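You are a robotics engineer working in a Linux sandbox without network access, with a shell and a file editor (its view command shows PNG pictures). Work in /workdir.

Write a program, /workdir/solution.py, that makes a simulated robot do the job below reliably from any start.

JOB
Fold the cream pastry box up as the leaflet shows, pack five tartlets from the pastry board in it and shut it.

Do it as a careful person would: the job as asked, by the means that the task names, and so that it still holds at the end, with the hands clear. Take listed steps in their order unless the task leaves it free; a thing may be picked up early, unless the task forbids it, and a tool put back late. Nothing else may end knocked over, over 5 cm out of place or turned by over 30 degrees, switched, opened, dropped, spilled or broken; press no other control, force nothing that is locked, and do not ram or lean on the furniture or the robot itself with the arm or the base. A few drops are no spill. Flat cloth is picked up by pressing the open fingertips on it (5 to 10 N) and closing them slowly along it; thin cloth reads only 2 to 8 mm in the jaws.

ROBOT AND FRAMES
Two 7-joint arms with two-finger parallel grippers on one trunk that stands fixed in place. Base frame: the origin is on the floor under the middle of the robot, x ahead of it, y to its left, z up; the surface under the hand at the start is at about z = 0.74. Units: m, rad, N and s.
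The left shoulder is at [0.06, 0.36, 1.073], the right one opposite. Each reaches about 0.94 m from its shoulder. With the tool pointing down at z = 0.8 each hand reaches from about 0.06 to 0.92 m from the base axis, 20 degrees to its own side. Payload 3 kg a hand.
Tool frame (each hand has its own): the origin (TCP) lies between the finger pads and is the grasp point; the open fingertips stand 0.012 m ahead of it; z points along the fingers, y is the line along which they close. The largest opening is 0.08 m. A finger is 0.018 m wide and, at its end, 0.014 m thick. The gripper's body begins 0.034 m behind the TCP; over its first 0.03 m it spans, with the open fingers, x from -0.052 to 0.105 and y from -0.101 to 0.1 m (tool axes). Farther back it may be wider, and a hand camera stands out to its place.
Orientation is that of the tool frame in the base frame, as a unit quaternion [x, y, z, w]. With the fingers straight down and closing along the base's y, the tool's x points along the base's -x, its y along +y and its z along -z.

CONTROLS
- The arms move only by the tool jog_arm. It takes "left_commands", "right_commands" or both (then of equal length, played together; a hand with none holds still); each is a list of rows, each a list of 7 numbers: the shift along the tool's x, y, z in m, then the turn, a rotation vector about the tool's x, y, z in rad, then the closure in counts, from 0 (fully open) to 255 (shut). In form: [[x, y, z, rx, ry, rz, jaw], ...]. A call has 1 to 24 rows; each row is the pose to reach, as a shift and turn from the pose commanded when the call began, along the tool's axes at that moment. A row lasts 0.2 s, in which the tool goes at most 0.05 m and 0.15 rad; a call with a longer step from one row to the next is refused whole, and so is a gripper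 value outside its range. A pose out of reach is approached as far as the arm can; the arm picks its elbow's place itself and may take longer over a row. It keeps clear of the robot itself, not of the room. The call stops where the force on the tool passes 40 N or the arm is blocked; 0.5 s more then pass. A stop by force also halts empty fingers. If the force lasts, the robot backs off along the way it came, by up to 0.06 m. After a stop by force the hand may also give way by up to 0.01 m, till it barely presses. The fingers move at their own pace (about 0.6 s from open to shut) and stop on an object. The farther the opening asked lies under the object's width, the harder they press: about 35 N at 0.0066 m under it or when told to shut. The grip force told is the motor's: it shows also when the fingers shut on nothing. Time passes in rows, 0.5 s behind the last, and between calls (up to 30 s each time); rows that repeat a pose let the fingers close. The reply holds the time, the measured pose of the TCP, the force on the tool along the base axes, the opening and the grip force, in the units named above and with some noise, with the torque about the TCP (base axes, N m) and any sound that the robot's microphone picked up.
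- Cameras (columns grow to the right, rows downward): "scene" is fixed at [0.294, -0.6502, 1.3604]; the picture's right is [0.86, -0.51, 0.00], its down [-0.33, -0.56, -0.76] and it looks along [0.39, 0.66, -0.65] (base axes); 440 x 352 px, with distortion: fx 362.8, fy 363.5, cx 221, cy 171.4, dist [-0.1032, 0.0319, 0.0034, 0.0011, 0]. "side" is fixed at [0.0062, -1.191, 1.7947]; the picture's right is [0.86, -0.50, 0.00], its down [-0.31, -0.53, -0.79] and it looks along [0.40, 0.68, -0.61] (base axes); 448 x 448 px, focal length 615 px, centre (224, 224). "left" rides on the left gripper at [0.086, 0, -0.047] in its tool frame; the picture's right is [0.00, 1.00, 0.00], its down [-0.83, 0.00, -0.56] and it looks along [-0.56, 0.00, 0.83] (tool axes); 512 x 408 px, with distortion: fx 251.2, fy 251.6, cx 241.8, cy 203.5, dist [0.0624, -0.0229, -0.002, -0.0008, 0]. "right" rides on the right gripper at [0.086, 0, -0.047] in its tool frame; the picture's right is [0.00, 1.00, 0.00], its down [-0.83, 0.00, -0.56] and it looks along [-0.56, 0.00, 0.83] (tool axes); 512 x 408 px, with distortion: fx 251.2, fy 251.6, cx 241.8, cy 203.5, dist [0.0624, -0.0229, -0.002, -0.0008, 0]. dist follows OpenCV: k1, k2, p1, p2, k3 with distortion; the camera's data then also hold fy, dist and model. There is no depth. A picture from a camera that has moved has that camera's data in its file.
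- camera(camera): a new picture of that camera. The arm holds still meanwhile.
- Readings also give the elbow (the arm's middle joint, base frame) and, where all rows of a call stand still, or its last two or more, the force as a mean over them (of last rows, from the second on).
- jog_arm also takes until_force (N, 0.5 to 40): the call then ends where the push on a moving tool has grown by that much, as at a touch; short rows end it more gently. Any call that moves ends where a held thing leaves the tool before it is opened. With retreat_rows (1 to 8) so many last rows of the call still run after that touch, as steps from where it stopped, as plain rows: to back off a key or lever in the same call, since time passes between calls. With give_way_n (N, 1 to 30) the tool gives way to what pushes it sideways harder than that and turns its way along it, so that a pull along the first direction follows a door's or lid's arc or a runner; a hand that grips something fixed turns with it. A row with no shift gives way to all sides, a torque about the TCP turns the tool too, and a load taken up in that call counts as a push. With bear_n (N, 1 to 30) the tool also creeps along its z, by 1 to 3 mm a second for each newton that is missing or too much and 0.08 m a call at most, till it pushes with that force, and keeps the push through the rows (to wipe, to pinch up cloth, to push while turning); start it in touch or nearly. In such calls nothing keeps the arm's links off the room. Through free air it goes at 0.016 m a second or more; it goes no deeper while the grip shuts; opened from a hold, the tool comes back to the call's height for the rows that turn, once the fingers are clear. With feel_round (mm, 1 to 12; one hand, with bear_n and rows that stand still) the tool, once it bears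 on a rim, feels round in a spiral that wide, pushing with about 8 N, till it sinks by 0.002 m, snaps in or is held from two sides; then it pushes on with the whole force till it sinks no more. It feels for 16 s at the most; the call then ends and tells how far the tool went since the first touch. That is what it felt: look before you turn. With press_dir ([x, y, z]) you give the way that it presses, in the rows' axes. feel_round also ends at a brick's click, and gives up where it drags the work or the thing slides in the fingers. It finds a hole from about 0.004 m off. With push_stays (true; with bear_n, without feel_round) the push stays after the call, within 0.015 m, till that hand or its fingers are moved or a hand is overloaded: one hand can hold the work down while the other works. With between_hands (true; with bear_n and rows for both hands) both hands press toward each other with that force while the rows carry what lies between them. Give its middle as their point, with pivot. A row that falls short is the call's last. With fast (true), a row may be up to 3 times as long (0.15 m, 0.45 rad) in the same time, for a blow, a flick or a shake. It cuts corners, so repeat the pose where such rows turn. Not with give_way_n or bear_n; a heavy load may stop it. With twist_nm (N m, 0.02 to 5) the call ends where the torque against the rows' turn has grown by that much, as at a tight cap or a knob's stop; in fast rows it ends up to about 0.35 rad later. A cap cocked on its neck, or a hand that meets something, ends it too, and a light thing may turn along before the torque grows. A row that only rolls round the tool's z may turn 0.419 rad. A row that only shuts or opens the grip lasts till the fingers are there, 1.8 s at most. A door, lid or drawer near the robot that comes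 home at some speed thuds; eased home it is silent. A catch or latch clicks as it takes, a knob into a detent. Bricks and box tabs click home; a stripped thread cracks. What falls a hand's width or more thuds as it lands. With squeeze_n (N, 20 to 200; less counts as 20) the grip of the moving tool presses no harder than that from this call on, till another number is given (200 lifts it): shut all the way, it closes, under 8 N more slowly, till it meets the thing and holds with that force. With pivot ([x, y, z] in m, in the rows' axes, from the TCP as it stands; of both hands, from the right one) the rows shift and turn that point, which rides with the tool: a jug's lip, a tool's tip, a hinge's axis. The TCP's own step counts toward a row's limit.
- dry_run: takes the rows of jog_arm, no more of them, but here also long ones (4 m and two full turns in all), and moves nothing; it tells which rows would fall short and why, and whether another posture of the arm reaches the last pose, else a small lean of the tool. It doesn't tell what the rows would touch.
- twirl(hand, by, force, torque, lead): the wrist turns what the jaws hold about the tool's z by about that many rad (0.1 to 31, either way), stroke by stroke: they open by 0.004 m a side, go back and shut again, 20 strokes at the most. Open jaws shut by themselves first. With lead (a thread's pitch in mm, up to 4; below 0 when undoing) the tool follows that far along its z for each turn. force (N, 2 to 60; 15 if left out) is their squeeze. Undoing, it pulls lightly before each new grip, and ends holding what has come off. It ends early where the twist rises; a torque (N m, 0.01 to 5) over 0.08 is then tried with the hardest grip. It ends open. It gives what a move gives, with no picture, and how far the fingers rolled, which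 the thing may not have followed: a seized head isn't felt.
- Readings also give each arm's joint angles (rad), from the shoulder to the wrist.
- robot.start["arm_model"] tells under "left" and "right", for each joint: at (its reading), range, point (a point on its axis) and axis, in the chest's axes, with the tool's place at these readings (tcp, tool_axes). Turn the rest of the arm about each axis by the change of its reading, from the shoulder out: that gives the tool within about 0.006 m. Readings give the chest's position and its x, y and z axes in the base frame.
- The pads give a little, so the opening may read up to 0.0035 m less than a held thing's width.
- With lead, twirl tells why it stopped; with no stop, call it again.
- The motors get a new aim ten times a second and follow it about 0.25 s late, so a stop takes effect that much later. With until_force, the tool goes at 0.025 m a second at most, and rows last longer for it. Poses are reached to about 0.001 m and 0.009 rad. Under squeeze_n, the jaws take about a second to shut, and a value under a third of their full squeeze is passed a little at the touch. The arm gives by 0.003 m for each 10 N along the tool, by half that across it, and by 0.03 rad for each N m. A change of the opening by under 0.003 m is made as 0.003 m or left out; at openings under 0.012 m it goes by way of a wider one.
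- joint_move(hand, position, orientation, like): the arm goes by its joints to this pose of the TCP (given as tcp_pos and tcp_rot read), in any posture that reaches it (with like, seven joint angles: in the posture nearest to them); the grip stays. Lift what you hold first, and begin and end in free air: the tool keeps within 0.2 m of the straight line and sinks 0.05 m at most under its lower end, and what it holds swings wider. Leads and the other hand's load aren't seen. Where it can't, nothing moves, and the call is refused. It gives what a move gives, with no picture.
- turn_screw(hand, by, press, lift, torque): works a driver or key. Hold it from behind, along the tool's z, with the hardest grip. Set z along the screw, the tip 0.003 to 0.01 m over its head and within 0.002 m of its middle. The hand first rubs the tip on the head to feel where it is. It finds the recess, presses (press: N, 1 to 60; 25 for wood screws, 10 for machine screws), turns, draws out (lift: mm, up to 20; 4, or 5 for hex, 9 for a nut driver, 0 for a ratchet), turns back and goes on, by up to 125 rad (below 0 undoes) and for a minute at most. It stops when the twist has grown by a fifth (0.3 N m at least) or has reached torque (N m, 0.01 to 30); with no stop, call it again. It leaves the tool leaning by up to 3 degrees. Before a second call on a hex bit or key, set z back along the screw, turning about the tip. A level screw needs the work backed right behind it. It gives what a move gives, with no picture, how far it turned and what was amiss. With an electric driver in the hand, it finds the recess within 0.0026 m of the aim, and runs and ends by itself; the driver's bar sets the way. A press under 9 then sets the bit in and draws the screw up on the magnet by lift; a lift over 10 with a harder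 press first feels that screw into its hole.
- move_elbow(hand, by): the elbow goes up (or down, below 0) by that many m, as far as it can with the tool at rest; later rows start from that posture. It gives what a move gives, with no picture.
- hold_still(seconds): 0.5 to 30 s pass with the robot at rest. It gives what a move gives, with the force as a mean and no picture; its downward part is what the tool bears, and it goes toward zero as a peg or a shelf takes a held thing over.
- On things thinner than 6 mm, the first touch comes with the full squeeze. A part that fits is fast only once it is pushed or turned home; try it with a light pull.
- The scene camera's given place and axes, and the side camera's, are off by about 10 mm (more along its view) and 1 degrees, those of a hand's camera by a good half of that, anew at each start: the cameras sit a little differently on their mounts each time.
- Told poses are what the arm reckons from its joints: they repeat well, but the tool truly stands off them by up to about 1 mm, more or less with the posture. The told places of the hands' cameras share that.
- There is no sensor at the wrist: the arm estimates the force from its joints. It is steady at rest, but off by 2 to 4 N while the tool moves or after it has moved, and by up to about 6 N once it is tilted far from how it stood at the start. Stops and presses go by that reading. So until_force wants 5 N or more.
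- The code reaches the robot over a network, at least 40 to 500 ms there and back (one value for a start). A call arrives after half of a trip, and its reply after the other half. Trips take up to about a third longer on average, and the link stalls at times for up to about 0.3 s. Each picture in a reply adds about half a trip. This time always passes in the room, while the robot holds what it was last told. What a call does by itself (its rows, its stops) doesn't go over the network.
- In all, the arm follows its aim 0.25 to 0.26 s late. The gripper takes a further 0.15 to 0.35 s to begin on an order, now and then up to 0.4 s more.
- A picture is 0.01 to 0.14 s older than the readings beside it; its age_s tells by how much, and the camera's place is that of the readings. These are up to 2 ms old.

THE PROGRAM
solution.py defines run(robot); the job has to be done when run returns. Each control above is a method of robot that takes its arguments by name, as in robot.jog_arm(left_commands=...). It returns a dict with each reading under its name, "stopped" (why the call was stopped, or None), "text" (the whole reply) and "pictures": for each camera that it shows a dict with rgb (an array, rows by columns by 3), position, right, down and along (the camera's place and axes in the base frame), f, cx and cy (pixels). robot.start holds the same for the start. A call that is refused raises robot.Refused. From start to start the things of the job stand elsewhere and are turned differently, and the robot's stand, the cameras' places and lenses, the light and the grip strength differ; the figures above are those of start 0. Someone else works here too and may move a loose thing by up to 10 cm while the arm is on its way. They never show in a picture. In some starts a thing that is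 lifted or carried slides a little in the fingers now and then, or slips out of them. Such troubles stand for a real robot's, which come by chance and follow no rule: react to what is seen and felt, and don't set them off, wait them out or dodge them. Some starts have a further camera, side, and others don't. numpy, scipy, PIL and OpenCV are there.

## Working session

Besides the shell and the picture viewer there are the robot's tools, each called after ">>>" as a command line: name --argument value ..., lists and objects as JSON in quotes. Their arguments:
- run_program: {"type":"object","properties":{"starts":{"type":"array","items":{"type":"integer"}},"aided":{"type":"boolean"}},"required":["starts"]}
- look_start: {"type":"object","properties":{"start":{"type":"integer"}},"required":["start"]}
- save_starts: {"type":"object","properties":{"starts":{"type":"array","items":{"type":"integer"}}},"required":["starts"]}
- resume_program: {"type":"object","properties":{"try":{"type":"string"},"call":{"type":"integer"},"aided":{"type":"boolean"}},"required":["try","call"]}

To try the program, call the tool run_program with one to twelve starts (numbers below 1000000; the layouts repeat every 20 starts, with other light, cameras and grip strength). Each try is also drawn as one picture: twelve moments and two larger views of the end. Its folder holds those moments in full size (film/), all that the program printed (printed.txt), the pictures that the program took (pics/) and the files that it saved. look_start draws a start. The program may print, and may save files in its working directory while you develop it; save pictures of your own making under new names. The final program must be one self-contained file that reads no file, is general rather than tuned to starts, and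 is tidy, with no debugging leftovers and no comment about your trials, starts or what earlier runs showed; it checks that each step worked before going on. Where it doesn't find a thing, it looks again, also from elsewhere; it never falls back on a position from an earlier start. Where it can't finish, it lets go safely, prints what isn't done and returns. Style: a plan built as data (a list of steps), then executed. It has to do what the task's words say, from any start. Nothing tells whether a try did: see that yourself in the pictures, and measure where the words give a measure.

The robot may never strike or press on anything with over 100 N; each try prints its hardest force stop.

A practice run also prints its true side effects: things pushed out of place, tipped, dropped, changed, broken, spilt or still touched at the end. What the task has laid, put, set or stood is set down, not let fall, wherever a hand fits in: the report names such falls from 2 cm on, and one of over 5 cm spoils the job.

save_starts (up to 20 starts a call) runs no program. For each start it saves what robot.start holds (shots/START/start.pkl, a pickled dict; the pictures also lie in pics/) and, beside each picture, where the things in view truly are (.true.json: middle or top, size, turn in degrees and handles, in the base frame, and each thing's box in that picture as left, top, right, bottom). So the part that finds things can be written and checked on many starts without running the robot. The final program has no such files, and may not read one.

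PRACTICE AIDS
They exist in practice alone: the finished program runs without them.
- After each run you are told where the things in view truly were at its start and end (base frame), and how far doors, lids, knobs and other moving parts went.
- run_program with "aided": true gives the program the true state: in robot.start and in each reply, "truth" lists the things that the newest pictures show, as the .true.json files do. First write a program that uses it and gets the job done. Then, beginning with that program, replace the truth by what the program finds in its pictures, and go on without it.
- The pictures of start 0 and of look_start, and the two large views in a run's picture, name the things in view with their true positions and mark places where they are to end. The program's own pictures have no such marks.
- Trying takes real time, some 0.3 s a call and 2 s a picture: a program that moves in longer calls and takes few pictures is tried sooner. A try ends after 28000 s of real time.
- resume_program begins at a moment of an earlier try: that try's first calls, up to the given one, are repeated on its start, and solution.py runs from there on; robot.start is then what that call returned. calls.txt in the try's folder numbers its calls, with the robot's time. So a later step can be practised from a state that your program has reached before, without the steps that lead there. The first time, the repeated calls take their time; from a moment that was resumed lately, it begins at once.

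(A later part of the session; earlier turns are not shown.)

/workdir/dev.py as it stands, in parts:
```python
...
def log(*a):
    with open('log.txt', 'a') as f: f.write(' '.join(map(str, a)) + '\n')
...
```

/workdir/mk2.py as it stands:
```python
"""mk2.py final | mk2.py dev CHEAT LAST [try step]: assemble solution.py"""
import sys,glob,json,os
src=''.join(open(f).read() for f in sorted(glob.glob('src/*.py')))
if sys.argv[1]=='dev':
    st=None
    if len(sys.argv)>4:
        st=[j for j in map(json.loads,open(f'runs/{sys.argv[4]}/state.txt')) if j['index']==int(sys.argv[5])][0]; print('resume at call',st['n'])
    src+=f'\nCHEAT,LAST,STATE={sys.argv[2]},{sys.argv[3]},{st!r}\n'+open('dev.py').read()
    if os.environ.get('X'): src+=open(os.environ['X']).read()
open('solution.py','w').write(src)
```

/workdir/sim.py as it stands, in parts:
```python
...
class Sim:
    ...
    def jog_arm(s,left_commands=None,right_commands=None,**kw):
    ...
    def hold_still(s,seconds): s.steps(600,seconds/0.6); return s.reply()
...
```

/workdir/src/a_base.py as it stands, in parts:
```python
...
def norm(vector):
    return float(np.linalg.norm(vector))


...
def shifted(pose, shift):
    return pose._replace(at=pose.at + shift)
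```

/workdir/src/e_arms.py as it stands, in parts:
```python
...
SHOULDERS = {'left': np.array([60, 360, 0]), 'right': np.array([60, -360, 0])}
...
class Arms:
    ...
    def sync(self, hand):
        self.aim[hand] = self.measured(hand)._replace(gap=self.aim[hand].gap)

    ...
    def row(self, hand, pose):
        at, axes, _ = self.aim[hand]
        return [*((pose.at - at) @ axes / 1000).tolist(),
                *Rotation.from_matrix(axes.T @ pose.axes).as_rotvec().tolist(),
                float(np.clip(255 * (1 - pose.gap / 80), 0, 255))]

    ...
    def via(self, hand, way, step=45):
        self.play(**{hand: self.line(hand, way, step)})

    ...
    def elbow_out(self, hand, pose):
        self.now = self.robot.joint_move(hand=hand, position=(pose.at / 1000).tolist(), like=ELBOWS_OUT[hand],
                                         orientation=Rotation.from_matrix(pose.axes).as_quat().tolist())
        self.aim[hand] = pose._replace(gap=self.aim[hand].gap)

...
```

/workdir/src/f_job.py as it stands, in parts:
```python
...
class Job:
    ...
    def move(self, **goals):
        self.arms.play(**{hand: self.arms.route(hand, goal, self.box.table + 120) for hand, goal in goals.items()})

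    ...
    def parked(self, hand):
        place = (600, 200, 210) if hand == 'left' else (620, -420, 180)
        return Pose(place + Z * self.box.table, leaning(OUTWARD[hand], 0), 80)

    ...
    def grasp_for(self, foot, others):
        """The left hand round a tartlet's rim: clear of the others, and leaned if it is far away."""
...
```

```bash
cd /workdir && for d in runs/05[789]_*/ runs/06*/; do echo -n "$(basename $d | sed 's/_start/:/') "; grep "fetch_tartlet:[468]" $d/log.txt | awk '{g="-"; for(i=1;i<=NF;i++) if($i ~ /^g[0-9]/) g=substr($i,2); s=($0 ~ /left the tool/)?"!":""; if($3=="fetch_tartlet:8") printf "%s%s | ", g,s; else if($3=="fetch_tartlet:4") printf "%s%s ", g,s}'; echo; done | grep "/" | cut -c1-210
```

```text
057:41 44.4/1.7 43.6/2.1! | 43.6/2.5 | 44.0/2.4! 44.0/2.2 44.0/2.2 | 44.4/2.1 44.4/2.3 | 44.4/2.0 44.4/2.1 | 44.4/2.3 -! | - | 44.4/1.9 43.6/2.9! | 43.6/2.3 | 
057:44 44.5/1.7 44.5/1.5 | 44.1/2.5! 44.1/1.8 44.1/2.1 | 44.5/2.1 44.5/1.9 | 44.1/2.2! 44.1/2.0 44.2/1.9 | 44.5/1.7 44.5/1.3 | 
058:42 44.6/2.7 44.6/2.6 | 
058:46 44.8/2.9 44.8/2.7 | 44.5/2.6 44.5/3.0 | 44.8/3.1 44.8/2.2 | 44.5/2.6 44.5/3.4 | 44.2/2.8 44.2/2.5 | 
058:55 44.7/2.1 44.7/2.3 | 44.4/2.3 44.4/2.5 | 44.7/2.4 44.7/2.3 | 44.4/2.4 44.4/2.7 | 44.7/2.1 44.7/2.5 | 
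058:59 44.5/2.7 44.5/2.0 | 44.2/2.5 44.2/2.3 | 44.7/2.1 -! | - | 44.5/1.9 44.5/2.0 | 44.2/2.1 44.2/2.4 | 44.5/1.9 44.5/1.9 | 
058:68 44.3/2.6 44.3/1.9 | 44.6/2.1 44.6/2.2 | 44.3/2.4 44.3/2.6 | 44.6/2.3 44.6/1.8 | 44.3/2.4 44.3/2.7 | 
058:72 44.5/2.5 44.5/1.3 | 44.5/1.6 44.5/1.7 | 44.5/2.0 44.5/2.3 | 44.5/1.9 44.5/2.3 | 
059:42 44.2/3.0 44.2/2.9 | 44.6/2.0 44.6/1.9 | 44.6/3.0 44.6/2.8 | 44.6/2.1 44.6/2.2 | 44.2/2.5 44.2/2.3 | 
059:49 44.4/2.1 44.4/1.8 | 44.8/1.7 44.8/2.8 | 44.6/1.8 44.6/2.0 | 44.4/2.7 44.4/2.7 | 44.4/1.6 44.2/2.8 | 
059:56 44.7/2.2 44.7/3.1 | 44.1/2.8! 44.1/2.6 44.1/2.4 | 44.7/2.3 44.1/2.5! | 44.1/3.4 | 44.4/1.6 44.4/1.7 | 44.1/2.9! 44.1/2.7 44.1/2.0 | 
059:72 44.5/1.9 44.5/1.7 | 44.5/1.5 44.5/1.8 | 44.5/1.9 44.5/1.6 | 44.5/1.6 44.5/2.3 | 
060:72 44.3/2.2 44.3/1.9 | 44.5/1.6 44.5/1.6 | 44.5/1.8 44.5/1.8 | 44.5/2.3 44.5/2.8 | 44.5/2.5 44.5/1.9 | 
061:60 42.3/4.7! 42.3/4.5 42.3/5.0 | 39.5/12.6! 42.3/19.4 38.8/11.1! 44.4/1.2 - | 43.0/3.6! 42.7/3.1 42.7/3.0 | 39.2/12.5! 44.1/1.2 44.1/1.3 | 42.3/4.8! 44.4/1.3 42.7/2.4 | 
061:63 44.2/2.2! 44.2/2.1 44.2/2.2 | 44.4/2.2 44.4/2.2 | 44.0/2.4! 44.0/1.7 44.0/2.3 | 44.4/2.1 44.4/1.7 | 44.0/2.1! 44.0/2.5 44.0/2.5 | 
061:65 44.9/1.7 44.8/2.3 | 44.7/2.2 44.7/1.9 | 44.7/2.6 44.6/2.3 | 44.4/1.8 44.4/2.2 | 44.9/2.1 44.8/2.2 | 
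061:67 44.2/2.3 44.2/2.1 | 44.4/1.6 44.4/2.0 | 44.4/2.2 44.4/1.9 | 44.4/2.1 44.4/2.2 | 44.2/2.3! 44.2/2.5 44.2/2.3 | 
061:70 44.5/1.9 44.5/1.8 | 44.5/2.4 44.5/2.0 | 44.8/2.1 44.8/2.0 | 44.5/2.6 44.5/2.3 | 44.8/2.5 44.8/2.4 | 
061:71 44.7/2.6 44.7/2.6 | 44.1/2.3 44.1/2.6 | 44.7/1.7 44.7/1.8 | 44.4/2.4 44.4/2.4 | 44.7/2.1 44.7/1.7 | 
061:73 42.5/4.4! 42.5/4.0 42.5/4.9 | 44.3/2.4! 44.3/2.6 44.3/2.8 | 42.5/4.9! 42.5/4.3 42.5/4.2 | 42.5/30.6! 44.3/0.9 42.8/3.0! 42.8/2.8 42.5/2.4 | 44.3/2.4 44.3/2.8 | 
061:74 44.5/1.9 44.5/2.2 | 44.5/1.6 44.5/1.6 | 44.5/1.4 44.5/1.6 | 44.1/1.8! 44.1/1.9 44.1/1.8 | 44.5/2.3 44.5/1.7 | 
```

```bash
cd /workdir
cat > tmp/x_grip.py <<'E'

def extra(job):
    P = job.robot; A = job.arms; job.box.table = 740.
    A.elbow_out('left', job.parked('left'))
    T = sorted(P.tarts, key=lambda t: norm(t - SHOULDERS['left']))
    def call(tag, gaps):
        g = A.aim['left']; r = P.r.jog_arm(left_commands=[A.row('left', g._replace(gap=x)) for x in gaps]); A.now = r; A.aim['left'] = g._replace(gap=gaps[-1])
        if r['stopped']: A.sync('left')
        return f'{tag}{gaps[-1]}:{r["left_finger_gap"] * 1000:.1f}/{r["left_gripper_force"]}{"!" if r["stopped"] else ""}'
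    def still():
        r = P.r.hold_still(seconds=1); return f'still {r["left_finger_gap"] * 1000:.1f}/{r["left_gripper_force"]}'
    plans = ([[44] * 5], [[44]], [[54] * 3, [49] * 3, [44] * 3], [[56] * 2, [52] * 2, [48] * 2, [44] * 2], [[62, 58, 54, 50, 47, 44, 44]])
    job.move(left=shifted(job.grasp_for(T[0] - 9 * Z, []), 100 * Z))
    for k in range(3): log('air', call('', [66] * 4), call('', [44] * 5), still())
    for t, plan in zip(T, plans):
        grasp = job.grasp_for(t - 9 * Z, [u - 9 * Z for u in T])
        job.move(left=shifted(grasp, 40 * Z)); A.via('left', [grasp], 15)
        for k in range(4):
            log('PLAN', len(plan), len(plan[0]), *[call('', g) for g in plan], still(), call('open', [66] * 4))
        if t is T[-1]: log('crush', call('', [30] * 6), still(), call('', [0] * 6), still(), call('open', [66] * 4))
        A.via('left', [shifted(grasp, 60 * Z)], 15)
E
X=tmp/x_grip.py python3 mk2.py dev 0 -1
```

```text
(no output)
```

>>> run_program --starts '[60,73]' --aided true

```text
start 60: the program ran to its end; ended at 196 s after 112 calls; force stops 0; side effects: apple tartlet broken; picture: runs/062_start60/film.png
truly, at the start (base frame, m): cream pastry box middle [0.665, -0.058, 0.741], turned 169.0 degrees; tartlet middle [0.637, 0.191, 0.761], turned -83.0 degrees; cream pastry box inside top [0.665, -0.059, 0.743], turned 169.0 degrees; tartlet middle [0.717, 0.164, 0.761], turned -58.0 degrees; tartlet middle [0.557, 0.217, 0.761], turned -108.0 degrees; tartlet middle [0.702, 0.253, 0.761], turned -8.0 degrees; tartlet middle [0.622, 0.28, 0.761], turned -33.0 degrees; cream pastry box back wall middle [0.646, -0.154, 0.741], turned to -0.0 degrees (shut 90.0, open 0.0); cream pastry box left back ear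 middle [0.765, -0.176, 0.741], turned to 0.0 degrees (shut 90.0, open 0.0); cream pastry box lid middle [0.629, -0.246, 0.741], turned to 0.0 degrees (shut 90.0, open 0.0); cream pastry box left side middle [0.783, -0.081, 0.741], turned to 0.0 degrees (shut 90.0, open 0.0); cream pastry box right back ear middle [0.528, -0.131, 0.741], turned to 0.0 degrees (shut 90.0, open 0.0); cream pastry box left lid wing middle [0.736, -0.269, 0.741], turned to 0.0 degrees (shut 90.0, open 0.0); cream pastry box right side middle [0.546, -0.035, 0.741], turned to 0.0 degrees (shut 90.0, open 0.0); cream pastry box front wall middle [0.683, 0.039, 0.741], turned to -0.0 degrees (shut 90.0, open 0.0); cream pastry box right lid wing middle [0.52, -0.228, 0.741], turned to 0.0 degrees (shut 90.0, open 0.0)
truly, at the end (base frame, m): cream pastry box middle [0.665, -0.058, 0.741], turned 169.0 degrees; tartlet middle [0.637, 0.19, 0.761], turned -83.0 degrees; cream pastry box inside top [0.665, -0.059, 0.743], turned 169.0 degrees; tartlet middle [0.716, 0.163, 0.761], turned -58.0 degrees; tartlet middle [0.557, 0.216, 0.761], turned -108.0 degrees; tartlet middle [0.702, 0.253, 0.761], turned -8.0 degrees; tartlet middle [0.622, 0.279, 0.761], turned -33.0 degrees; cream pastry box lid flap middle [0.612, -0.333, 0.741], turned to 0.0 degrees (shut 90.0, open 0.0); pastry board middle [0.65, 0.229, 0.746], turned -108.0 degrees; cream pastry box lid middle [0.629, -0.246, 0.741], turned to 0.0 degrees (shut 90.0, open 0.0); cream pastry box right front ear middle [0.565, 0.063, 0.741], turned to -0.0 degrees (shut 90.0, open 0.0); cream pastry box inner wall middle [0.694, 0.092, 0.741], turned to 0.0 degrees (shut 90.0, open 0.0); cream pastry box left lid wing middle [0.736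, -0.269, 0.741], turned to 0.0 degrees (shut 90.0, open 0.0); cream pastry box wall top middle [0.689, 0.066, 0.741], turned to -0.0 degrees (shut 90.0, open 0.0); cream pastry box front wall middle [0.683, 0.039, 0.741], turned to -0.0 degrees (shut 90.0, open 0.0); cream pastry box right lid wing middle [0.52, -0.228, 0.741], turned to 0.0 degrees (shut 90.0, open 0.0)
truly, parts that move: cream pastry box back wall turns from 90 (shut) to 0 (open) degrees: -0 at the start, -0 to -0 on the way, -0 at the end; cream pastry box left back ear turns from 90 (shut) to 0 (open) degrees: 0 at the start, 0 to 0 on the way, 0 at the end; cream pastry box lid turns from 90 (shut) to 0 (open) degrees: 0 at the start, 0 to 0 on the way, 0 at the end; cream pastry box left side turns from 90 (shut) to 0 (open) degrees: 0 at the start, 0 to 0 on the way, 0 at the end; cream pastry box right back ear turns from 90 (shut) to 0 (open) degrees: 0 at the start, 0 to 0 on the way, 0 at the end; cream pastry box left lid wing turns from 90 (shut) to 0 (open) degrees: 0 at the start, 0 to 0 on the way, 0 at the end; cream pastry box right side turns from 90 (shut) to 0 (open) degrees: 0 at the start, 0 to 0 on the way, 0 at the end; cream pastry box front wall turns from 90 (shut) to 0 (open) degrees: -0 at the start, -0 to -0 on the way, -0 at the end

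start 73: the program ran to its end; ended at 227 s after 112 calls; force stops 0; side effects: apple tartlet broken; apple tartlet broken; picture: runs/062_start73/film.png
truly, at the start (base frame, m): cream pastry box middle [0.631, -0.102, 0.741], turned 162.0 degrees; tartlet middle [0.669, 0.257, 0.761], turned 97.0 degrees; cream pastry box inside top [0.631, -0.104, 0.743], turned 162.0 degrees; tartlet middle [0.749, 0.231, 0.761], turned 72.0 degrees; tartlet middle [0.589, 0.283, 0.761], turned 122.0 degrees; tartlet middle [0.605, 0.194, 0.761], turned 172.0 degrees; tartlet middle [0.685, 0.168, 0.761], turned 147.0 degrees; cream pastry box right back ear middle [0.486, -0.157, 0.741], turned to 0.0 degrees (shut 90.0, open 0.0); cream pastry box right side middle [0.517, -0.064, 0.741], turned to 0.0 degrees (shut 90.0, open 0.0); cream pastry box back wall middle [0.601, -0.195, 0.741], turned to -0.0 degrees (shut 90.0, open 0.0); pastry board middle [0.657, 0.219, 0.746], turned 72.0 degrees; cream pastry box right lid wing middle [0.466, -0.252, 0.741], turned to 0.0 degrees (shut 90.0, open 0.0); cream pastry box lid middle [0.571, -0.284, 0.741], turned to -0.0 degrees (shut 90.0, open 0.0); cream pastry box right front ear middle [0.548, 0.031, 0.741], turned to -0.0 degrees (shut 90.0, open 0.0); cream pastry box front wall middle [0.662, -0.009, 0.741], turned to -0.0 degrees (shut 90.0, open 0.0); cream pastry box wall top middle [0.67, 0.017, 0.741], turned to -0.0 degrees (shut 90.0, open 0.0)
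truly, at the end (base frame, m): cream pastry box middle [0.631, -0.102, 0.741], turned 162.0 degrees; tartlet middle [0.669, 0.257, 0.761], turned 97.0 degrees; cream pastry box inside top [0.631, -0.104, 0.743], turned 162.0 degrees; tartlet middle [0.749, 0.231, 0.761], turned 71.0 degrees; tartlet middle [0.589, 0.283, 0.761], turned 122.0 degrees; tartlet middle [0.605, 0.194, 0.761], turned 173.0 degrees; tartlet middle [0.685, 0.168, 0.761], turned 147.0 degrees; cream pastry box lid flap middle [0.544, -0.368, 0.741], turned to 0.0 degrees (shut 90.0, open 0.0); cream pastry box left lid wing middle [0.675, -0.321, 0.741], turned to 0.0 degrees (shut 90.0, open 0.0); pastry board middle [0.657, 0.219, 0.746], turned 72.0 degrees; cream pastry box lid middle [0.571, -0.284, 0.741], turned to -0.0 degrees (shut 90.0, open 0.0); cream pastry box inner wall middle [0.679, 0.043, 0.741], turned to -0.0 degrees (shut 90.0, open 0.0); cream pastry box right front ear middle [0.548, 0.031, 0.741], turned to -0.0 degrees (shut 90.0, open 0.0); cream pastry box left back ear middle [0.715, -0.232, 0.741], turned to 0.0 degrees (shut 90.0, open 0.0); cream pastry box wall top middle [0.67, 0.017, 0.741], turned to -0.0 degrees (shut 90.0, open 0.0); cream pastry box back wall middle [0.601, -0.195, 0.741], turned to -0.0 degrees (shut 90.0, open 0.0)
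truly, parts that move: cream pastry box right back ear turns from 90 (shut) to 0 (open) degrees: 0 at the start, 0 to 0 on the way, 0 at the end; cream pastry box right side turns from 90 (shut) to 0 (open) degrees: 0 at the start, 0 to 0 on the way, 0 at the end; cream pastry box back wall turns from 90 (shut) to 0 (open) degrees: -0 at the start, -0 to -0 on the way, -0 at the end; cream pastry box right lid wing turns from 90 (shut) to 0 (open) degrees: 0 at the start, 0 to 0 on the way, 0 at the end; cream pastry box lid turns from 90 (shut) to 0 (open) degrees: -0 at the start, -0 to -0 on the way, -0 at the end; cream pastry box right front ear turns from 90 (shut) to 0 (open) degrees: -0 at the start, -0 to -0 on the way, -0 at the end; cream pastry box front wall turns from 90 (shut) to 0 (open) degrees: -0 at the start, -0 to -0 on the way, -0 at the end; cream pastry box wall top turns from 90 (shut) to 0 (open) degrees: -0 at the start, -0 to -0 on the way, -0 at the end
```

```bash
cd /workdir && for s in 60 73; do grep -v "^#\|^END" runs/062_start$s/log.txt | cut -c1-150; done
```

```text
air 66:66.1/0.0 44:44.1/0.1 still 44.1/0.1
air 66:66.1/0.0 44:44.1/0.1 still 44.1/0.0
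air 66:66.1/0.0 44:44.1/0.1 still 44.1/0.0
PLAN 1 5 44:42.7/4.5! still 42.7/4.3 open66:65.5/0.0
PLAN 1 5 44:43.0/4.3! still 43.0/4.2 open66:65.8/0.1
PLAN 1 5 44:42.7/4.1! still 42.7/3.7 open66:65.8/0.0
PLAN 1 5 44:38.5/10.3! still 41.6/16.4 open66:66.1/0.2
PLAN 1 1 44:43.0/4.1! still 43.0/3.6 open66:66.1/0.0
PLAN 1 1 44:39.2/11.4! still 44.4/1.8 open66:66.1/0.1
PLAN 1 1 44:39.2/11.1! still 44.4/1.8 open66:66.1/0.1
PLAN 1 1 44:38.8/11.7! still 38.5/10.7 open66:66.1/0.0
PLAN 3 3 54:54.2/0.1 49:49.0/0.5 44:41.3/16.2! still 39.9/13.3 open66:66.1/0.0
PLAN 3 3 54:54.2/0.1 49:49.3/0.0 44:38.8/11.3! still 39.5/12.1 open66:66.1/0.1
PLAN 3 3 54:54.2/0.0 49:49.0/0.1 44:38.8/10.7! still 38.5/10.2 open66:65.5/0.1
PLAN 3 3 54:53.6/0.1 49:48.6/0.0 44:38.5/9.8! still 44.1/19.5 open66:66.1/0.2
PLAN 4 2 56:56.3/0.2 52:52.2/0.1 48:46.9/1.0 44:43.4/3.6! still 43.4/3.1 open66:66.5/0.0
PLAN 4 2 56:56.3/0.0 52:52.5/0.0 48:47.3/1.3! 44:42.7/3.7! still 42.7/4.0 open66:65.8/0.0
PLAN 4 2 56:55.6/0.1 52:51.8/0.1 48:47.3/0.7! 44:42.7/4.0! still 42.7/3.8 open66:65.8/0.0
PLAN 4 2 56:55.6/0.1 52:51.8/0.1 48:47.3/1.1! 44:38.8/11.3! still 38.1/9.0 open66:65.8/0.0
PLAN 1 7 44:42.7/0.9! still 43.7/3.3 open66:65.8/0.1
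PLAN 1 7 44:43.4/2.0! still 43.7/2.9 open66:65.8/0.0
PLAN 1 7 44:43.4/2.3! still 43.7/2.7 open66:65.8/0.1
PLAN 1 7 44:43.4/2.3! still 43.7/2.9 open66:65.8/0.0
crush 30:32.5/11.9 still 32.5/11.7 0:26.6/20.5 still 24.8/21.8 open66:65.8/0.0
air 66:65.9/0.0 44:43.9/0.1 still 43.9/0.0
air 66:65.9/0.0 44:43.9/0.0 still 43.9/0.1
air 66:65.9/0.0 44:43.9/0.0 still 43.9/0.1
PLAN 1 5 44:41.8/5.6! still 43.9/2.3 open66:65.9/0.0
PLAN 1 5 44:41.8/5.0! still 37.4/12.2 open66:66.2/0.1
PLAN 1 5 44:38.2/13.9! still 44.3/1.4 open66:66.2/0.1
PLAN 1 5 44:37.8/13.1! still 44.3/0.7 open66:66.2/0.2
PLAN 1 1 44:37.8/14.5! still 43.9/1.1 open66:65.9/0.0
PLAN 1 1 44:43.2/1.7! still 43.2/1.7 open66:66.2/0.1
PLAN 1 1 44:37.4/12.2! still 43.9/0.9 open66:65.9/0.1
PLAN 1 1 44:44.3/1.4 still 44.3/1.2 open66:66.2/0.1
PLAN 3 3 54:54.0/0.1 49:49.3/0.7 44:44.3/0.5! still 44.3/2.6 open66:66.2/0.1
PLAN 3 3 54:54.4/0.0 49:50.0/0.0 44:41.8/6.2! still 36.7/10.5 open66:65.9/0.1
PLAN 3 3 54:54.0/0.1 49:49.0/0.0 44:42.8/1.3! still 42.5/1.8 open66:65.5/0.1
PLAN 3 3 54:53.6/0.0 49:48.6/0.0 44:43.9/0.8! still 43.9/0.8 open66:65.9/0.0
PLAN 4 2 56:55.8/0.1 52:51.8/0.1 48:47.9/0.4! 44:42.5/2.8! still 42.8/3.0 open66:65.9/0.1
PLAN 4 2 56:55.8/0.0 52:51.8/0.1 48:47.9/0.9! 44:42.1/4.5! still 43.9/0.1 open66:66.2/0.0
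PLAN 4 2 56:56.2/0.1 52:52.2/0.1 48:48.2/0.1 44:42.5/2.1! still 43.9/1.8 open66:65.9/0.1
PLAN 4 2 56:56.2/0.1 52:51.8/0.1 48:47.9/0.1 44:43.2/1.1! still 43.2/1.7 open66:66.2/0.1
PLAN 1 7 44:43.9/0.3! still 44.6/1.4 open66:65.9/0.1
PLAN 1 7 44:42.8/2.6! still 42.5/2.5 open66:65.5/0.1
PLAN 1 7 44:37.1/11.5! still 43.9/0.0 open66:66.2/0.1
PLAN 1 7 44:43.2/1.6! still 43.2/1.6 open66:66.2/0.0
crush 30:31.3/10.1 still 31.3/10.6 0:17.3/32.1 still 16.9/31.7 open66:66.2/0.0
```

```bash
cd /workdir && ls && wc -l src/*.py && cat src/e_arms.py
```

```text
cfg.py
clr.py
d1.py
dev.py
e.py
e2.py
e3.py
e4.py
e5.py
e6.py
e7.py
e8.py
ed.py
f.sh
g.sh
joints.txt
kin.py
lib0.py
mk.py
mk2.py
mt.py
ops.py
pics
rep.py
runs
shots
show.sh
sim.py
solution.py
src
start0
state.txt
t1.py
tk.py
tmp
tools.py
v1.py
v10.py
v11.py
v12.py
v13.py
v14.py
v15.py
v16.py
v17.py
v18.py
v19.py
v2.py
v20.py
v21.py
v3.py
v4.py
v5.py
v6.py
v7.py
v8.py
v9.py
vt.py
x.py
   66 src/a_base.py
  136 src/b_box.py
  344 src/c_see.py
   78 src/d_table.py
  114 src/e_arms.py
  767 src/f_job.py
   41 src/g_plan.py
 1546 total


# ---------------------------------------------------------------------------
# Moving the arms
# ---------------------------------------------------------------------------

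CAMERA = np.array([86, 0, -47]), 34.1  # a hand camera's place in the tool frame, and its slant
OUTWARD = {'left': Y, 'right': -Y}
SHOULDERS = {'left': np.array([60, 360, 0]), 'right': np.array([60, -360, 0])}
ELBOWS_OUT = {'left': [-0.19, 0.52, 0.75, 1.93, -0.46, 0.87, -0.77],
              'right': [-1.25, 0.65, 1.22, 2.11, -0.78, 0.94, -1.16]}


def gaze(eye, azimuth, pitch):
    """The hand whose camera is at eye, stands out toward azimuth and looks inward by pitch from straight down."""
    axes = leaning(heading(azimuth), pitch - CAMERA[1])
    return Pose(eye - axes @ CAMERA[0], axes, 80)


class Arms:
    """Plays paths of absolute poses, and keeps track of what each hand was last told."""

    def __init__(self, robot):
        self.robot, self.now, self.clicks = robot, robot.start, 0
        self.aim = {hand: self.measured(hand) for hand in HANDS}

    def measured(self, hand):
        return Pose(1000 * np.array(self.now[f'{hand}_tcp_pos']),
                    Rotation.from_quat(self.now[f'{hand}_tcp_rot']).as_matrix(), 1000 * self.now[f'{hand}_finger_gap'])

    def give(self, hand):
        """How far the hand is pushed off its aim."""
        return self.measured(hand).at - self.aim[hand].at

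    def sync(self, hand):
        self.aim[hand] = self.measured(hand)._replace(gap=self.aim[hand].gap)

    def wait(self, seconds):
        self.now = self.robot.hold_still(seconds=seconds)

    def row(self, hand, pose):
        at, axes, _ = self.aim[hand]
        return [*((pose.at - at) @ axes / 1000).tolist(),
                *Rotation.from_matrix(axes.T @ pose.axes).as_rotvec().tolist(),
                float(np.clip(255 * (1 - pose.gap / 80), 0, 255))]

    def play(self, **paths):
        """One row for each pose; a hand with a shorter path waits at its end."""
        for _ in range(40):
            count = min(max(map(len, paths.values())), 24)
            parts = {hand: (path + path[-1:] * count)[:count] for hand, path in paths.items()}
            self.now = self.robot.jog_arm(**{f'{hand}_commands': [self.row(hand, pose) for pose in part]
                                             for hand, part in parts.items()})
            self.aim.update({hand: part[-1] for hand, part in parts.items()})
            self.clicks += self.now['text'].count('click')
            stopped = self.now['stopped']
            if stopped or 'out of reach' in self.now['text']:
                for hand in paths:
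                    self.sync(hand)
                if not stopped:
                    raise OutOfReach('a pose is out of reach')
                if 'left the tool' not in stopped:
                    raise Failed(stopped)
                count = np.argmin([sum(norm(part[i].at - self.aim[hand].at) for hand, part in parts.items())
                                   for i in range(count)])
            if count >= max(map(len, paths.values())):
                return
            paths = {hand: path[count:] or path[-1:] for hand, path in paths.items()}
            if stopped:
                paths = {hand: self.line(hand, path[:1], 12) + path[1:] for hand, path in paths.items()}
        raise Failed('a move keeps being stopped')

    def line(self, hand, way, step=45):
        """Rows that lead through the poses of way, at most step apart."""
        rows, last = [], self.aim[hand]
        for pose in way:
            spin = Rotation.from_matrix(last.axes.T @ pose.axes).as_rotvec()
            count = int(max(1, np.ceil(norm(pose.at - last.at) / step), np.ceil(norm(spin) / 0.14)))
            rows += [Pose(last.at + (pose.at - last.at) * share,
                          last.axes @ Rotation.from_rotvec(spin * share).as_matrix(), pose.gap)
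                     for share in np.arange(1, count + 1) / count]
            last = pose
        return rows

    def via(self, hand, way, step=45):
        self.play(**{hand: self.line(hand, way, step)})

    def route(self, hand, goal, safe):
        """Rows that go up to a safe height, across, and down to the goal, turning the way the wrist can."""
        start = self.aim[hand]
        up, over = (shifted(pose, Z * max(safe - pose.at[2], 0)) for pose in (start, goal))
        way = [up] if safe > start.at[2] else []
        middle = bearing(OUTWARD[hand]) + (20 if hand == 'left' else -20)
        first, last = (wrap(bearing(pose.axes[:, 0]) - middle) for pose in (start, goal))
        if abs(last - first) > 120:
            way.append(Pose((up.at + over.at) / 2, leaning(heading(middle + (first + last) / 2), 0), goal.gap))
        return self.line(hand, way + [over, goal])

    def touch(self, hand, depth):
        """Goes down till the hand meets something, by depth at most. Tells whether it did."""
        path = self.line(hand, [shifted(self.aim[hand], -Z * depth)], 3)
        self.now = self.robot.jog_arm(until_force=8, **{f'{hand}_commands': [self.row(hand, pose) for pose in path]})
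        self.sync(hand)
        return bool(self.now['stopped'])

    def elbow_out(self, hand, pose):
        self.now = self.robot.joint_move(hand=hand, position=(pose.at / 1000).tolist(), like=ELBOWS_OUT[hand],
                                         orientation=Rotation.from_matrix(pose.axes).as_quat().tolist())
        self.aim[hand] = pose._replace(gap=self.aim[hand].gap)

    def balls(self, seer):
        """What of the robot may stand in the picture of this hand's camera."""
        return [ball for hand in HANDS for ball in hand_balls(
            *self.measured(hand), None if hand == seer else 1000 * np.array(self.now[f'{hand}_elbow']))]
```

```bash
cd /workdir && cat src/g_plan.py && cat tmp/x_grip.py && cat dev.py | head -150
```

```text
# rests: the angles between which these creases, or sums of them, must rest once the hands are off.
Step = namedtuple('Step', 'name action arguments rests tries', defaults=((), {}, 4))
DOUBLE_WALL = {'near side': (75, 105), 'far side': (75, 105), 'front wall': (80, 100),
               'wall top + inner wall': (150, 210)}

PLAN = [
    Step('find the blank and the pastry board', Job.survey),
    Step('feel the height of the table', Job.feel_table),
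    Step('lay the blank square', Job.lay_square),
    Step('calibrate the hand cameras', Job.calibrate),
    Step('set the blank in its place', Job.lay_square),
    *[Step(f'raise the {which} side', Job.raise_side, (which,), {f'{which} side': (20, 60)}, 12)
      for which in ('near', 'far')],
    *[Step(f'fold the {which} side up', Job.fold_side, (which,), {f'{which} side': (68, 92)})
      for which in ('far', 'near')],
    *[Step(f'fold the {which} {end} ear in', Job.fold_ear, (which, end, angle), {f'{which} {end} ear': (80, 100)})
      for end, angle in (('back', 154), ('front', 152)) for which in ('near', 'far')],
    Step('raise the front wall and roll the inner wall over', Job.fold_front, (), DOUBLE_WALL),
    Step('press the tabs into their slots', Job.press_tabs, (), DOUBLE_WALL),
    Step('move the tray within reach', Job.carry_tray, (68,)),
    Step('crease the back wall and the lid', Job.crease_lid, (), {'back wall': (2, 14), 'lid': (2, 14)}),
    *[Step(f'fold the {which} wing in', Job.fold_wing, (which,), {f'{which} wing': (82, 100)})
      for which in ('far', 'near')],
    Step('fold the flap in', Job.fold_flap, (), {'flap': (38, 68)}),
    Step('move the tray wholly onto the table', Job.carry_tray, (115,)),
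    *[Step(f'pack tartlet {count}', Job.pack, (count,), tries=6) for count in range(1, 6)],
    Step('shut the lid', Job.shut, (), {'back wall + lid': (172, 188), 'flap': (55, 117)}),
]


def run(robot):
    job = Job(robot)
    for index, step in enumerate(PLAN):
        if not job.carry_out(step):
            print('Not done:', '; '.join(step.name for step in PLAN[index:]))
            break
    else:
        print('Done: the box is folded, packed and shut.')
    job.stand_clear()

def extra(job):
    P = job.robot; A = job.arms; job.box.table = 740.
    A.elbow_out('left', job.parked('left'))
    T = sorted(P.tarts, key=lambda t: norm(t - SHOULDERS['left']))
    def call(tag, gaps):
        g = A.aim['left']; r = P.r.jog_arm(left_commands=[A.row('left', g._replace(gap=x)) for x in gaps]); A.now = r; A.aim['left'] = g._replace(gap=gaps[-1])
        if r['stopped']: A.sync('left')
        return f'{tag}{gaps[-1]}:{r["left_finger_gap"] * 1000:.1f}/{r["left_gripper_force"]}{"!" if r["stopped"] else ""}'
    def still():
        r = P.r.hold_still(seconds=1); return f'still {r["left_finger_gap"] * 1000:.1f}/{r["left_gripper_force"]}'
    plans = ([[44] * 5], [[44]], [[54] * 3, [49] * 3, [44] * 3], [[56] * 2, [52] * 2, [48] * 2, [44] * 2], [[62, 58, 54, 50, 47, 44, 44]])
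    job.move(left=shifted(job.grasp_for(T[0] - 9 * Z, []), 100 * Z))
    for k in range(3): log('air', call('', [66] * 4), call('', [44] * 5), still())
    for t, plan in zip(T, plans):
        grasp = job.grasp_for(t - 9 * Z, [u - 9 * Z for u in T])
        job.move(left=shifted(grasp, 40 * Z)); A.via('left', [grasp], 15)
        for k in range(4):
            log('PLAN', len(plan), len(plan[0]), *[call('', g) for g in plan], still(), call('open', [66] * 4))
        if t is T[-1]: log('crush', call('', [30] * 6), still(), call('', [0] * 6), still(), call('open', [66] * 4))
        A.via('left', [shifted(grasp, 60 * Z)], 15)


# ===== development harness (not part of the final program) =====
import sys, pickle, json, base64, time as _time, traceback
np.set_printoptions(suppress=True, precision=1, linewidth=200)
FLAT = {'': (0, 0), 'right side': (96.5, 0), 'left side': (-96.5, 0), 'back wall': (0, 74), 'front wall': (0, -74), 'lid': (0, 122), 'wall top': (0, -122), 'inner wall': (0, -129), 'lid flap': (0, 260)}
def log(*a):
    with open('log.txt', 'a') as f: f.write(' '.join(map(str, a)) + '\n')
def myname(n): return n.replace('cream pastry box', '').strip().replace('right', 'near').replace('left', 'far').replace('lid wing', 'wing').replace('lid flap', 'flap')
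def short(n): return ''.join(w[0] for w in n.split()).upper() if ' ' in n else n
def truebox(truth, last=None):
    parts = {t['name'].replace('cream pastry box', '').strip(): t for t in truth if t['name'].startswith('cream')}
    P = []; Q = []
    for n, q in FLAT.items():
        p = parts[n].get('pivot', parts[n].get('centre')) if n in parts else (0, 0, 1)
        if p[2] < 0.7435: P.append(p[:2]); Q.append(q)
    if '' in parts and not P: P = [parts['']['centre'][:2]]; Q = [(0, 0)]
    if not P or ('' not in parts and len(P) < 3): b = last.copy() if last else Box(0, 0, 0, 740.)
    else:
        P = np.array(P) * 1000; Q = np.array(Q, float); yaw = parts['']['yaw'] if '' in parts else None
        if len(P) > 3 or yaw is None:
            p = P - P.mean(0); q = Q - Q.mean(0); y = np.degrees(np.arctan2((q[:, 0] * p[:, 1] - q[:, 1] * p[:, 0]).sum(), (p * q).sum()))
            yaw = y if yaw is None else yaw + np.clip(wrap(y - yaw), -.5, .5)
        o = P.mean(0) - turn(Z, yaw)[:2, :2] @ Q.mean(0); b = Box(*o, yaw % 360, 740., last.folds if last else None)
    for n, t in parts.items():
        if myname(n) in b.folds: b.folds[myname(n)] = t['now']
    b.tilt = parts['']['tilt'] if '' in parts else 0
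    return b
class Proxy:
    def __init__(s, robot):
        s.r = robot; s.n = 0; s.Refused = robot.Refused; s.start = robot.start; s.true = None; s.shown = {}; s.job = None; s.t = 0; s.tarts = []; s.npic = 0
        s.note(robot.start)
    def note(s, r):
        s.t = r.get('time_s', s.t)
        if r.get('truth'):
            s.true = truebox(r['truth'], s.true); s.truth = r['truth']
            s.tarts = [np.array(t['centre']) * 1000 for t in r['truth'] if t['name'] == 'tartlet']
    def state(s):
        if not s.true: return ''
        b = s.true; out = ''
        pose = f'({b.x:.0f} {b.y:.0f} {b.yaw:.0f}{" t%d" % b.tilt if b.tilt else ""})'
        if s.shown.get('pose') != pose: out += pose; s.shown['pose'] = pose
        for n, v in b.folds.items():
            if abs(v - s.shown.get(n, 0)) > 1.5: out += f' {short(n)}={v:.0f}'; s.shown[n] = v
        return out
    def __getattr__(s, name):
        def call(**kw):
            f = sys._getframe(1)
            while f and not (isinstance(f.f_locals.get('self'), Job) and f.f_code.co_name not in ('move', 'move_near', 'picture', 'lift', 'look', 'inspect', 'confirm')): f = f.f_back
            tag = f'{f.f_code.co_name}:{f.f_lineno - f.f_code.co_firstlineno}' if f else ''
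            r = getattr(s.r, name)(**kw); s.n += 1; s.note(r); msg = ''
            if name == 'camera': return r
            if name == 'jog_arm':
                for h in HANDS:
                    if kw.get(h + '_commands'):
                        at, ax, _ = s.job.arms.aim[h]; row = kw[h + '_commands'][-1]; B = s.job.box.axes
                        e = (1000 * np.array(r[h + '_tcp_pos']) - at - ax @ row[:3] * 1000) @ B; F = np.array(r[h + '_ft_force']) @ B
                        msg += f' {h[0]}' + (f' e{e}' if norm(e) > 1.5 else '') + (f' F{np.rint(F).astype(int)}' if norm(F) > 4.5 else '') + (f' g{r[h + "_finger_gap"] * 1000:.1f}/{r[h + "_gripper_force"]}' if r[h + '_gripper_force'] > 0.5 else '')
            extra = [l for l in r['text'].split('\n') if l and not l.startswith(('time_s', 'left_', 'right_', 'chest', 'left joints', 'right joints')) and l != '{}']
            log(f'#{s.n} {s.t:.0f}s {tag}{" still" if name == "hold_still" else ""}{msg} |{s.state()}', *[e[:170] for e in extra])
            with open('joints.txt', 'a') as g: g.write(json.dumps([s.n, tag, r['left_joint angles'], r['right_joint angles']]) + '\n')
            return r
        return call
def report(job, views, guess, changed, kind):
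    P = job.robot; T = P.true; b = job.box
    if not T: return
    d = np.array([b.x - T.x, b.y - T.y, 0]) @ T.axes
    sup = support(views, b) if views else (0, 1)
    log(f'  {kind} d=({d[0]:.1f} {d[1]:.1f} {wrap(b.yaw - T.yaw):.1f}) s={sup[0] / max(sup[1], 1):.2f}/{sup[0]:.0f}', *[f'{short(n)}={b.folds[n]:.0f}/{T.folds[n]:.0f}' for n in CREASES if n in changed or abs(b.folds[n] - T.folds[n]) > 4])
def flat(b): return dict(x=float(b.x), y=float(b.y), yaw=float(b.yaw), table=float(b.table), folds={k: float(v) for k, v in b.folds.items()})
_look, _picture, _carry_out, _tartlets = Job.look, Job.picture, Job.carry_out, Job.tartlets
def dev_picture(self, hand):
    v = _picture(self, hand); P = self.robot; v.n = P.n
    with open('views.txt', 'a') as f: f.write(json.dumps(dict(n=P.n, hand=hand, edge=self.edge, balls=[[*map(float, p), r] for p, r in self.arms.balls(hand)], mount=self.mounts[hand].error.tolist(), true=P.true and flat(P.true), tarts=[t.tolist() for t in P.tarts])) + '\n')
    return v
def dev_look(self, hands, changed=()):
    guess = self.box.copy(); views = []
    try: views = _look(self, hands, changed)
    except Failed:
        if not CHEAT: raise
        log('  LOOK FAILED'); views = [self.picture(h) for h in hands]
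    finally:
        with open('looks.txt', 'a') as f: f.write(json.dumps(dict(step=self.step_name, views=[v.n for v in views], guess=flat(guess), changed=list(changed), true=self.robot.true and flat(self.robot.true))) + '\n')
    report(self, views, guess, changed, 'look')
    if CHEAT and self.mounts['left'].error.any():
        T = self.robot.true
        if CHEAT > 1 or norm((self.box.origin - T.origin)[:2]) > 3 or abs(wrap(self.box.yaw - T.yaw)) > 1.5: self.box = Box(T.x, T.y, T.yaw, self.box.table, self.box.folds)
        self.box.folds = dict(T.folds)
    return views
def dev_tartlets(self, view):
    a, b = _tartlets(self, view); T = self.robot.tarts
    if T:
        err = lambda p: min((p - t + 9 * Z for t in T), key=norm)
        log('  tartlets in', [np.rint(p[:2]).astype(int).tolist() for p in a], 'out', len(b), 'of', len(T), 'err', *[np.rint(err(p)).astype(int) for p in [self.box.world(q + 3 * Z) for q in a] + b])
    return a, b
def dev_carry_out(self, step):
    P = self.robot; self.step_name = step.name; i = PLAN.index(step)
    keep = dict(aim={h: [p.at.tolist(), p.axes.tolist(), p.gap] for h, p in self.arms.aim.items()}, box=flat(self.box), mounts={h: m.error.tolist() for h, m in self.mounts.items()}, edge=self.edge,
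                board=None if self.board is None else self.board.tolist(), packed=[p.tolist() for p in self.packed], home=self.home and flat(self.home), clicks=self.arms.clicks, n=P.n, index=i)
    with open('state.txt', 'a') as f: f.write(json.dumps(keep) + '\n')
    log(f'== {i} {step.name} (after call {P.n})')
    ok = _carry_out(self, step)
    if i < 4: report(self, None, None, (), 'now'); log(f'  table {self.box.table:.1f} edge {self.edge} board {self.board[:, 1].min() if self.board is not None else 0:.0f}', *[m.error for m in self.mounts.values()])
    log(f'-- {i} {"ok" if ok else "FAILED"} attempts={self.attempt + 1}', ' '.join(f'{short(n)}={P.true.folds[n]:.0f}' for k in step.rests for n in k.split(' + ')) if P.true else '')
    return ok
Job.look, Job.picture, Job.carry_out, Job.tartlets = dev_look, dev_picture, dev_carry_out, dev_tartlets
_print = print
def print(*a): log('!!', *a); _print(*a)
def run(robot):
    P = Proxy(robot); first = 0
    if STATE: P.n = STATE['n']; P.start = P.hold_still(seconds=0.5)
    job = P.job = Job(P)
    if STATE:
        S = STATE; first = S['index']; job.arms.aim = {h: Pose(np.array(a), np.array(b), g) for h, (a, b, g) in S['aim'].items()}; job.box = Box(**S['box'])
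        for h in HANDS: job.mounts[h].error[:] = S['mounts'][h]
        job.home = S.get('home') and Box(**S['home']); job.edge = S['edge']; job.board = np.array(S['board']); job.packed = [np.array(p) for p in S['packed']]; job.arms.clicks = S['clicks']
    try:
        if 'extra' in globals(): extra(job)
        for step in PLAN[first:LAST + 1]:
            if not job.carry_out(step): print('Not done:', step.name); break
        job.stand_clear(); log('END', P.t, P.true and {short(n): round(v) for n, v in P.true.folds.items() if 'tab' not in n})
    except Exception:
        log(traceback.format_exc()); raise
```

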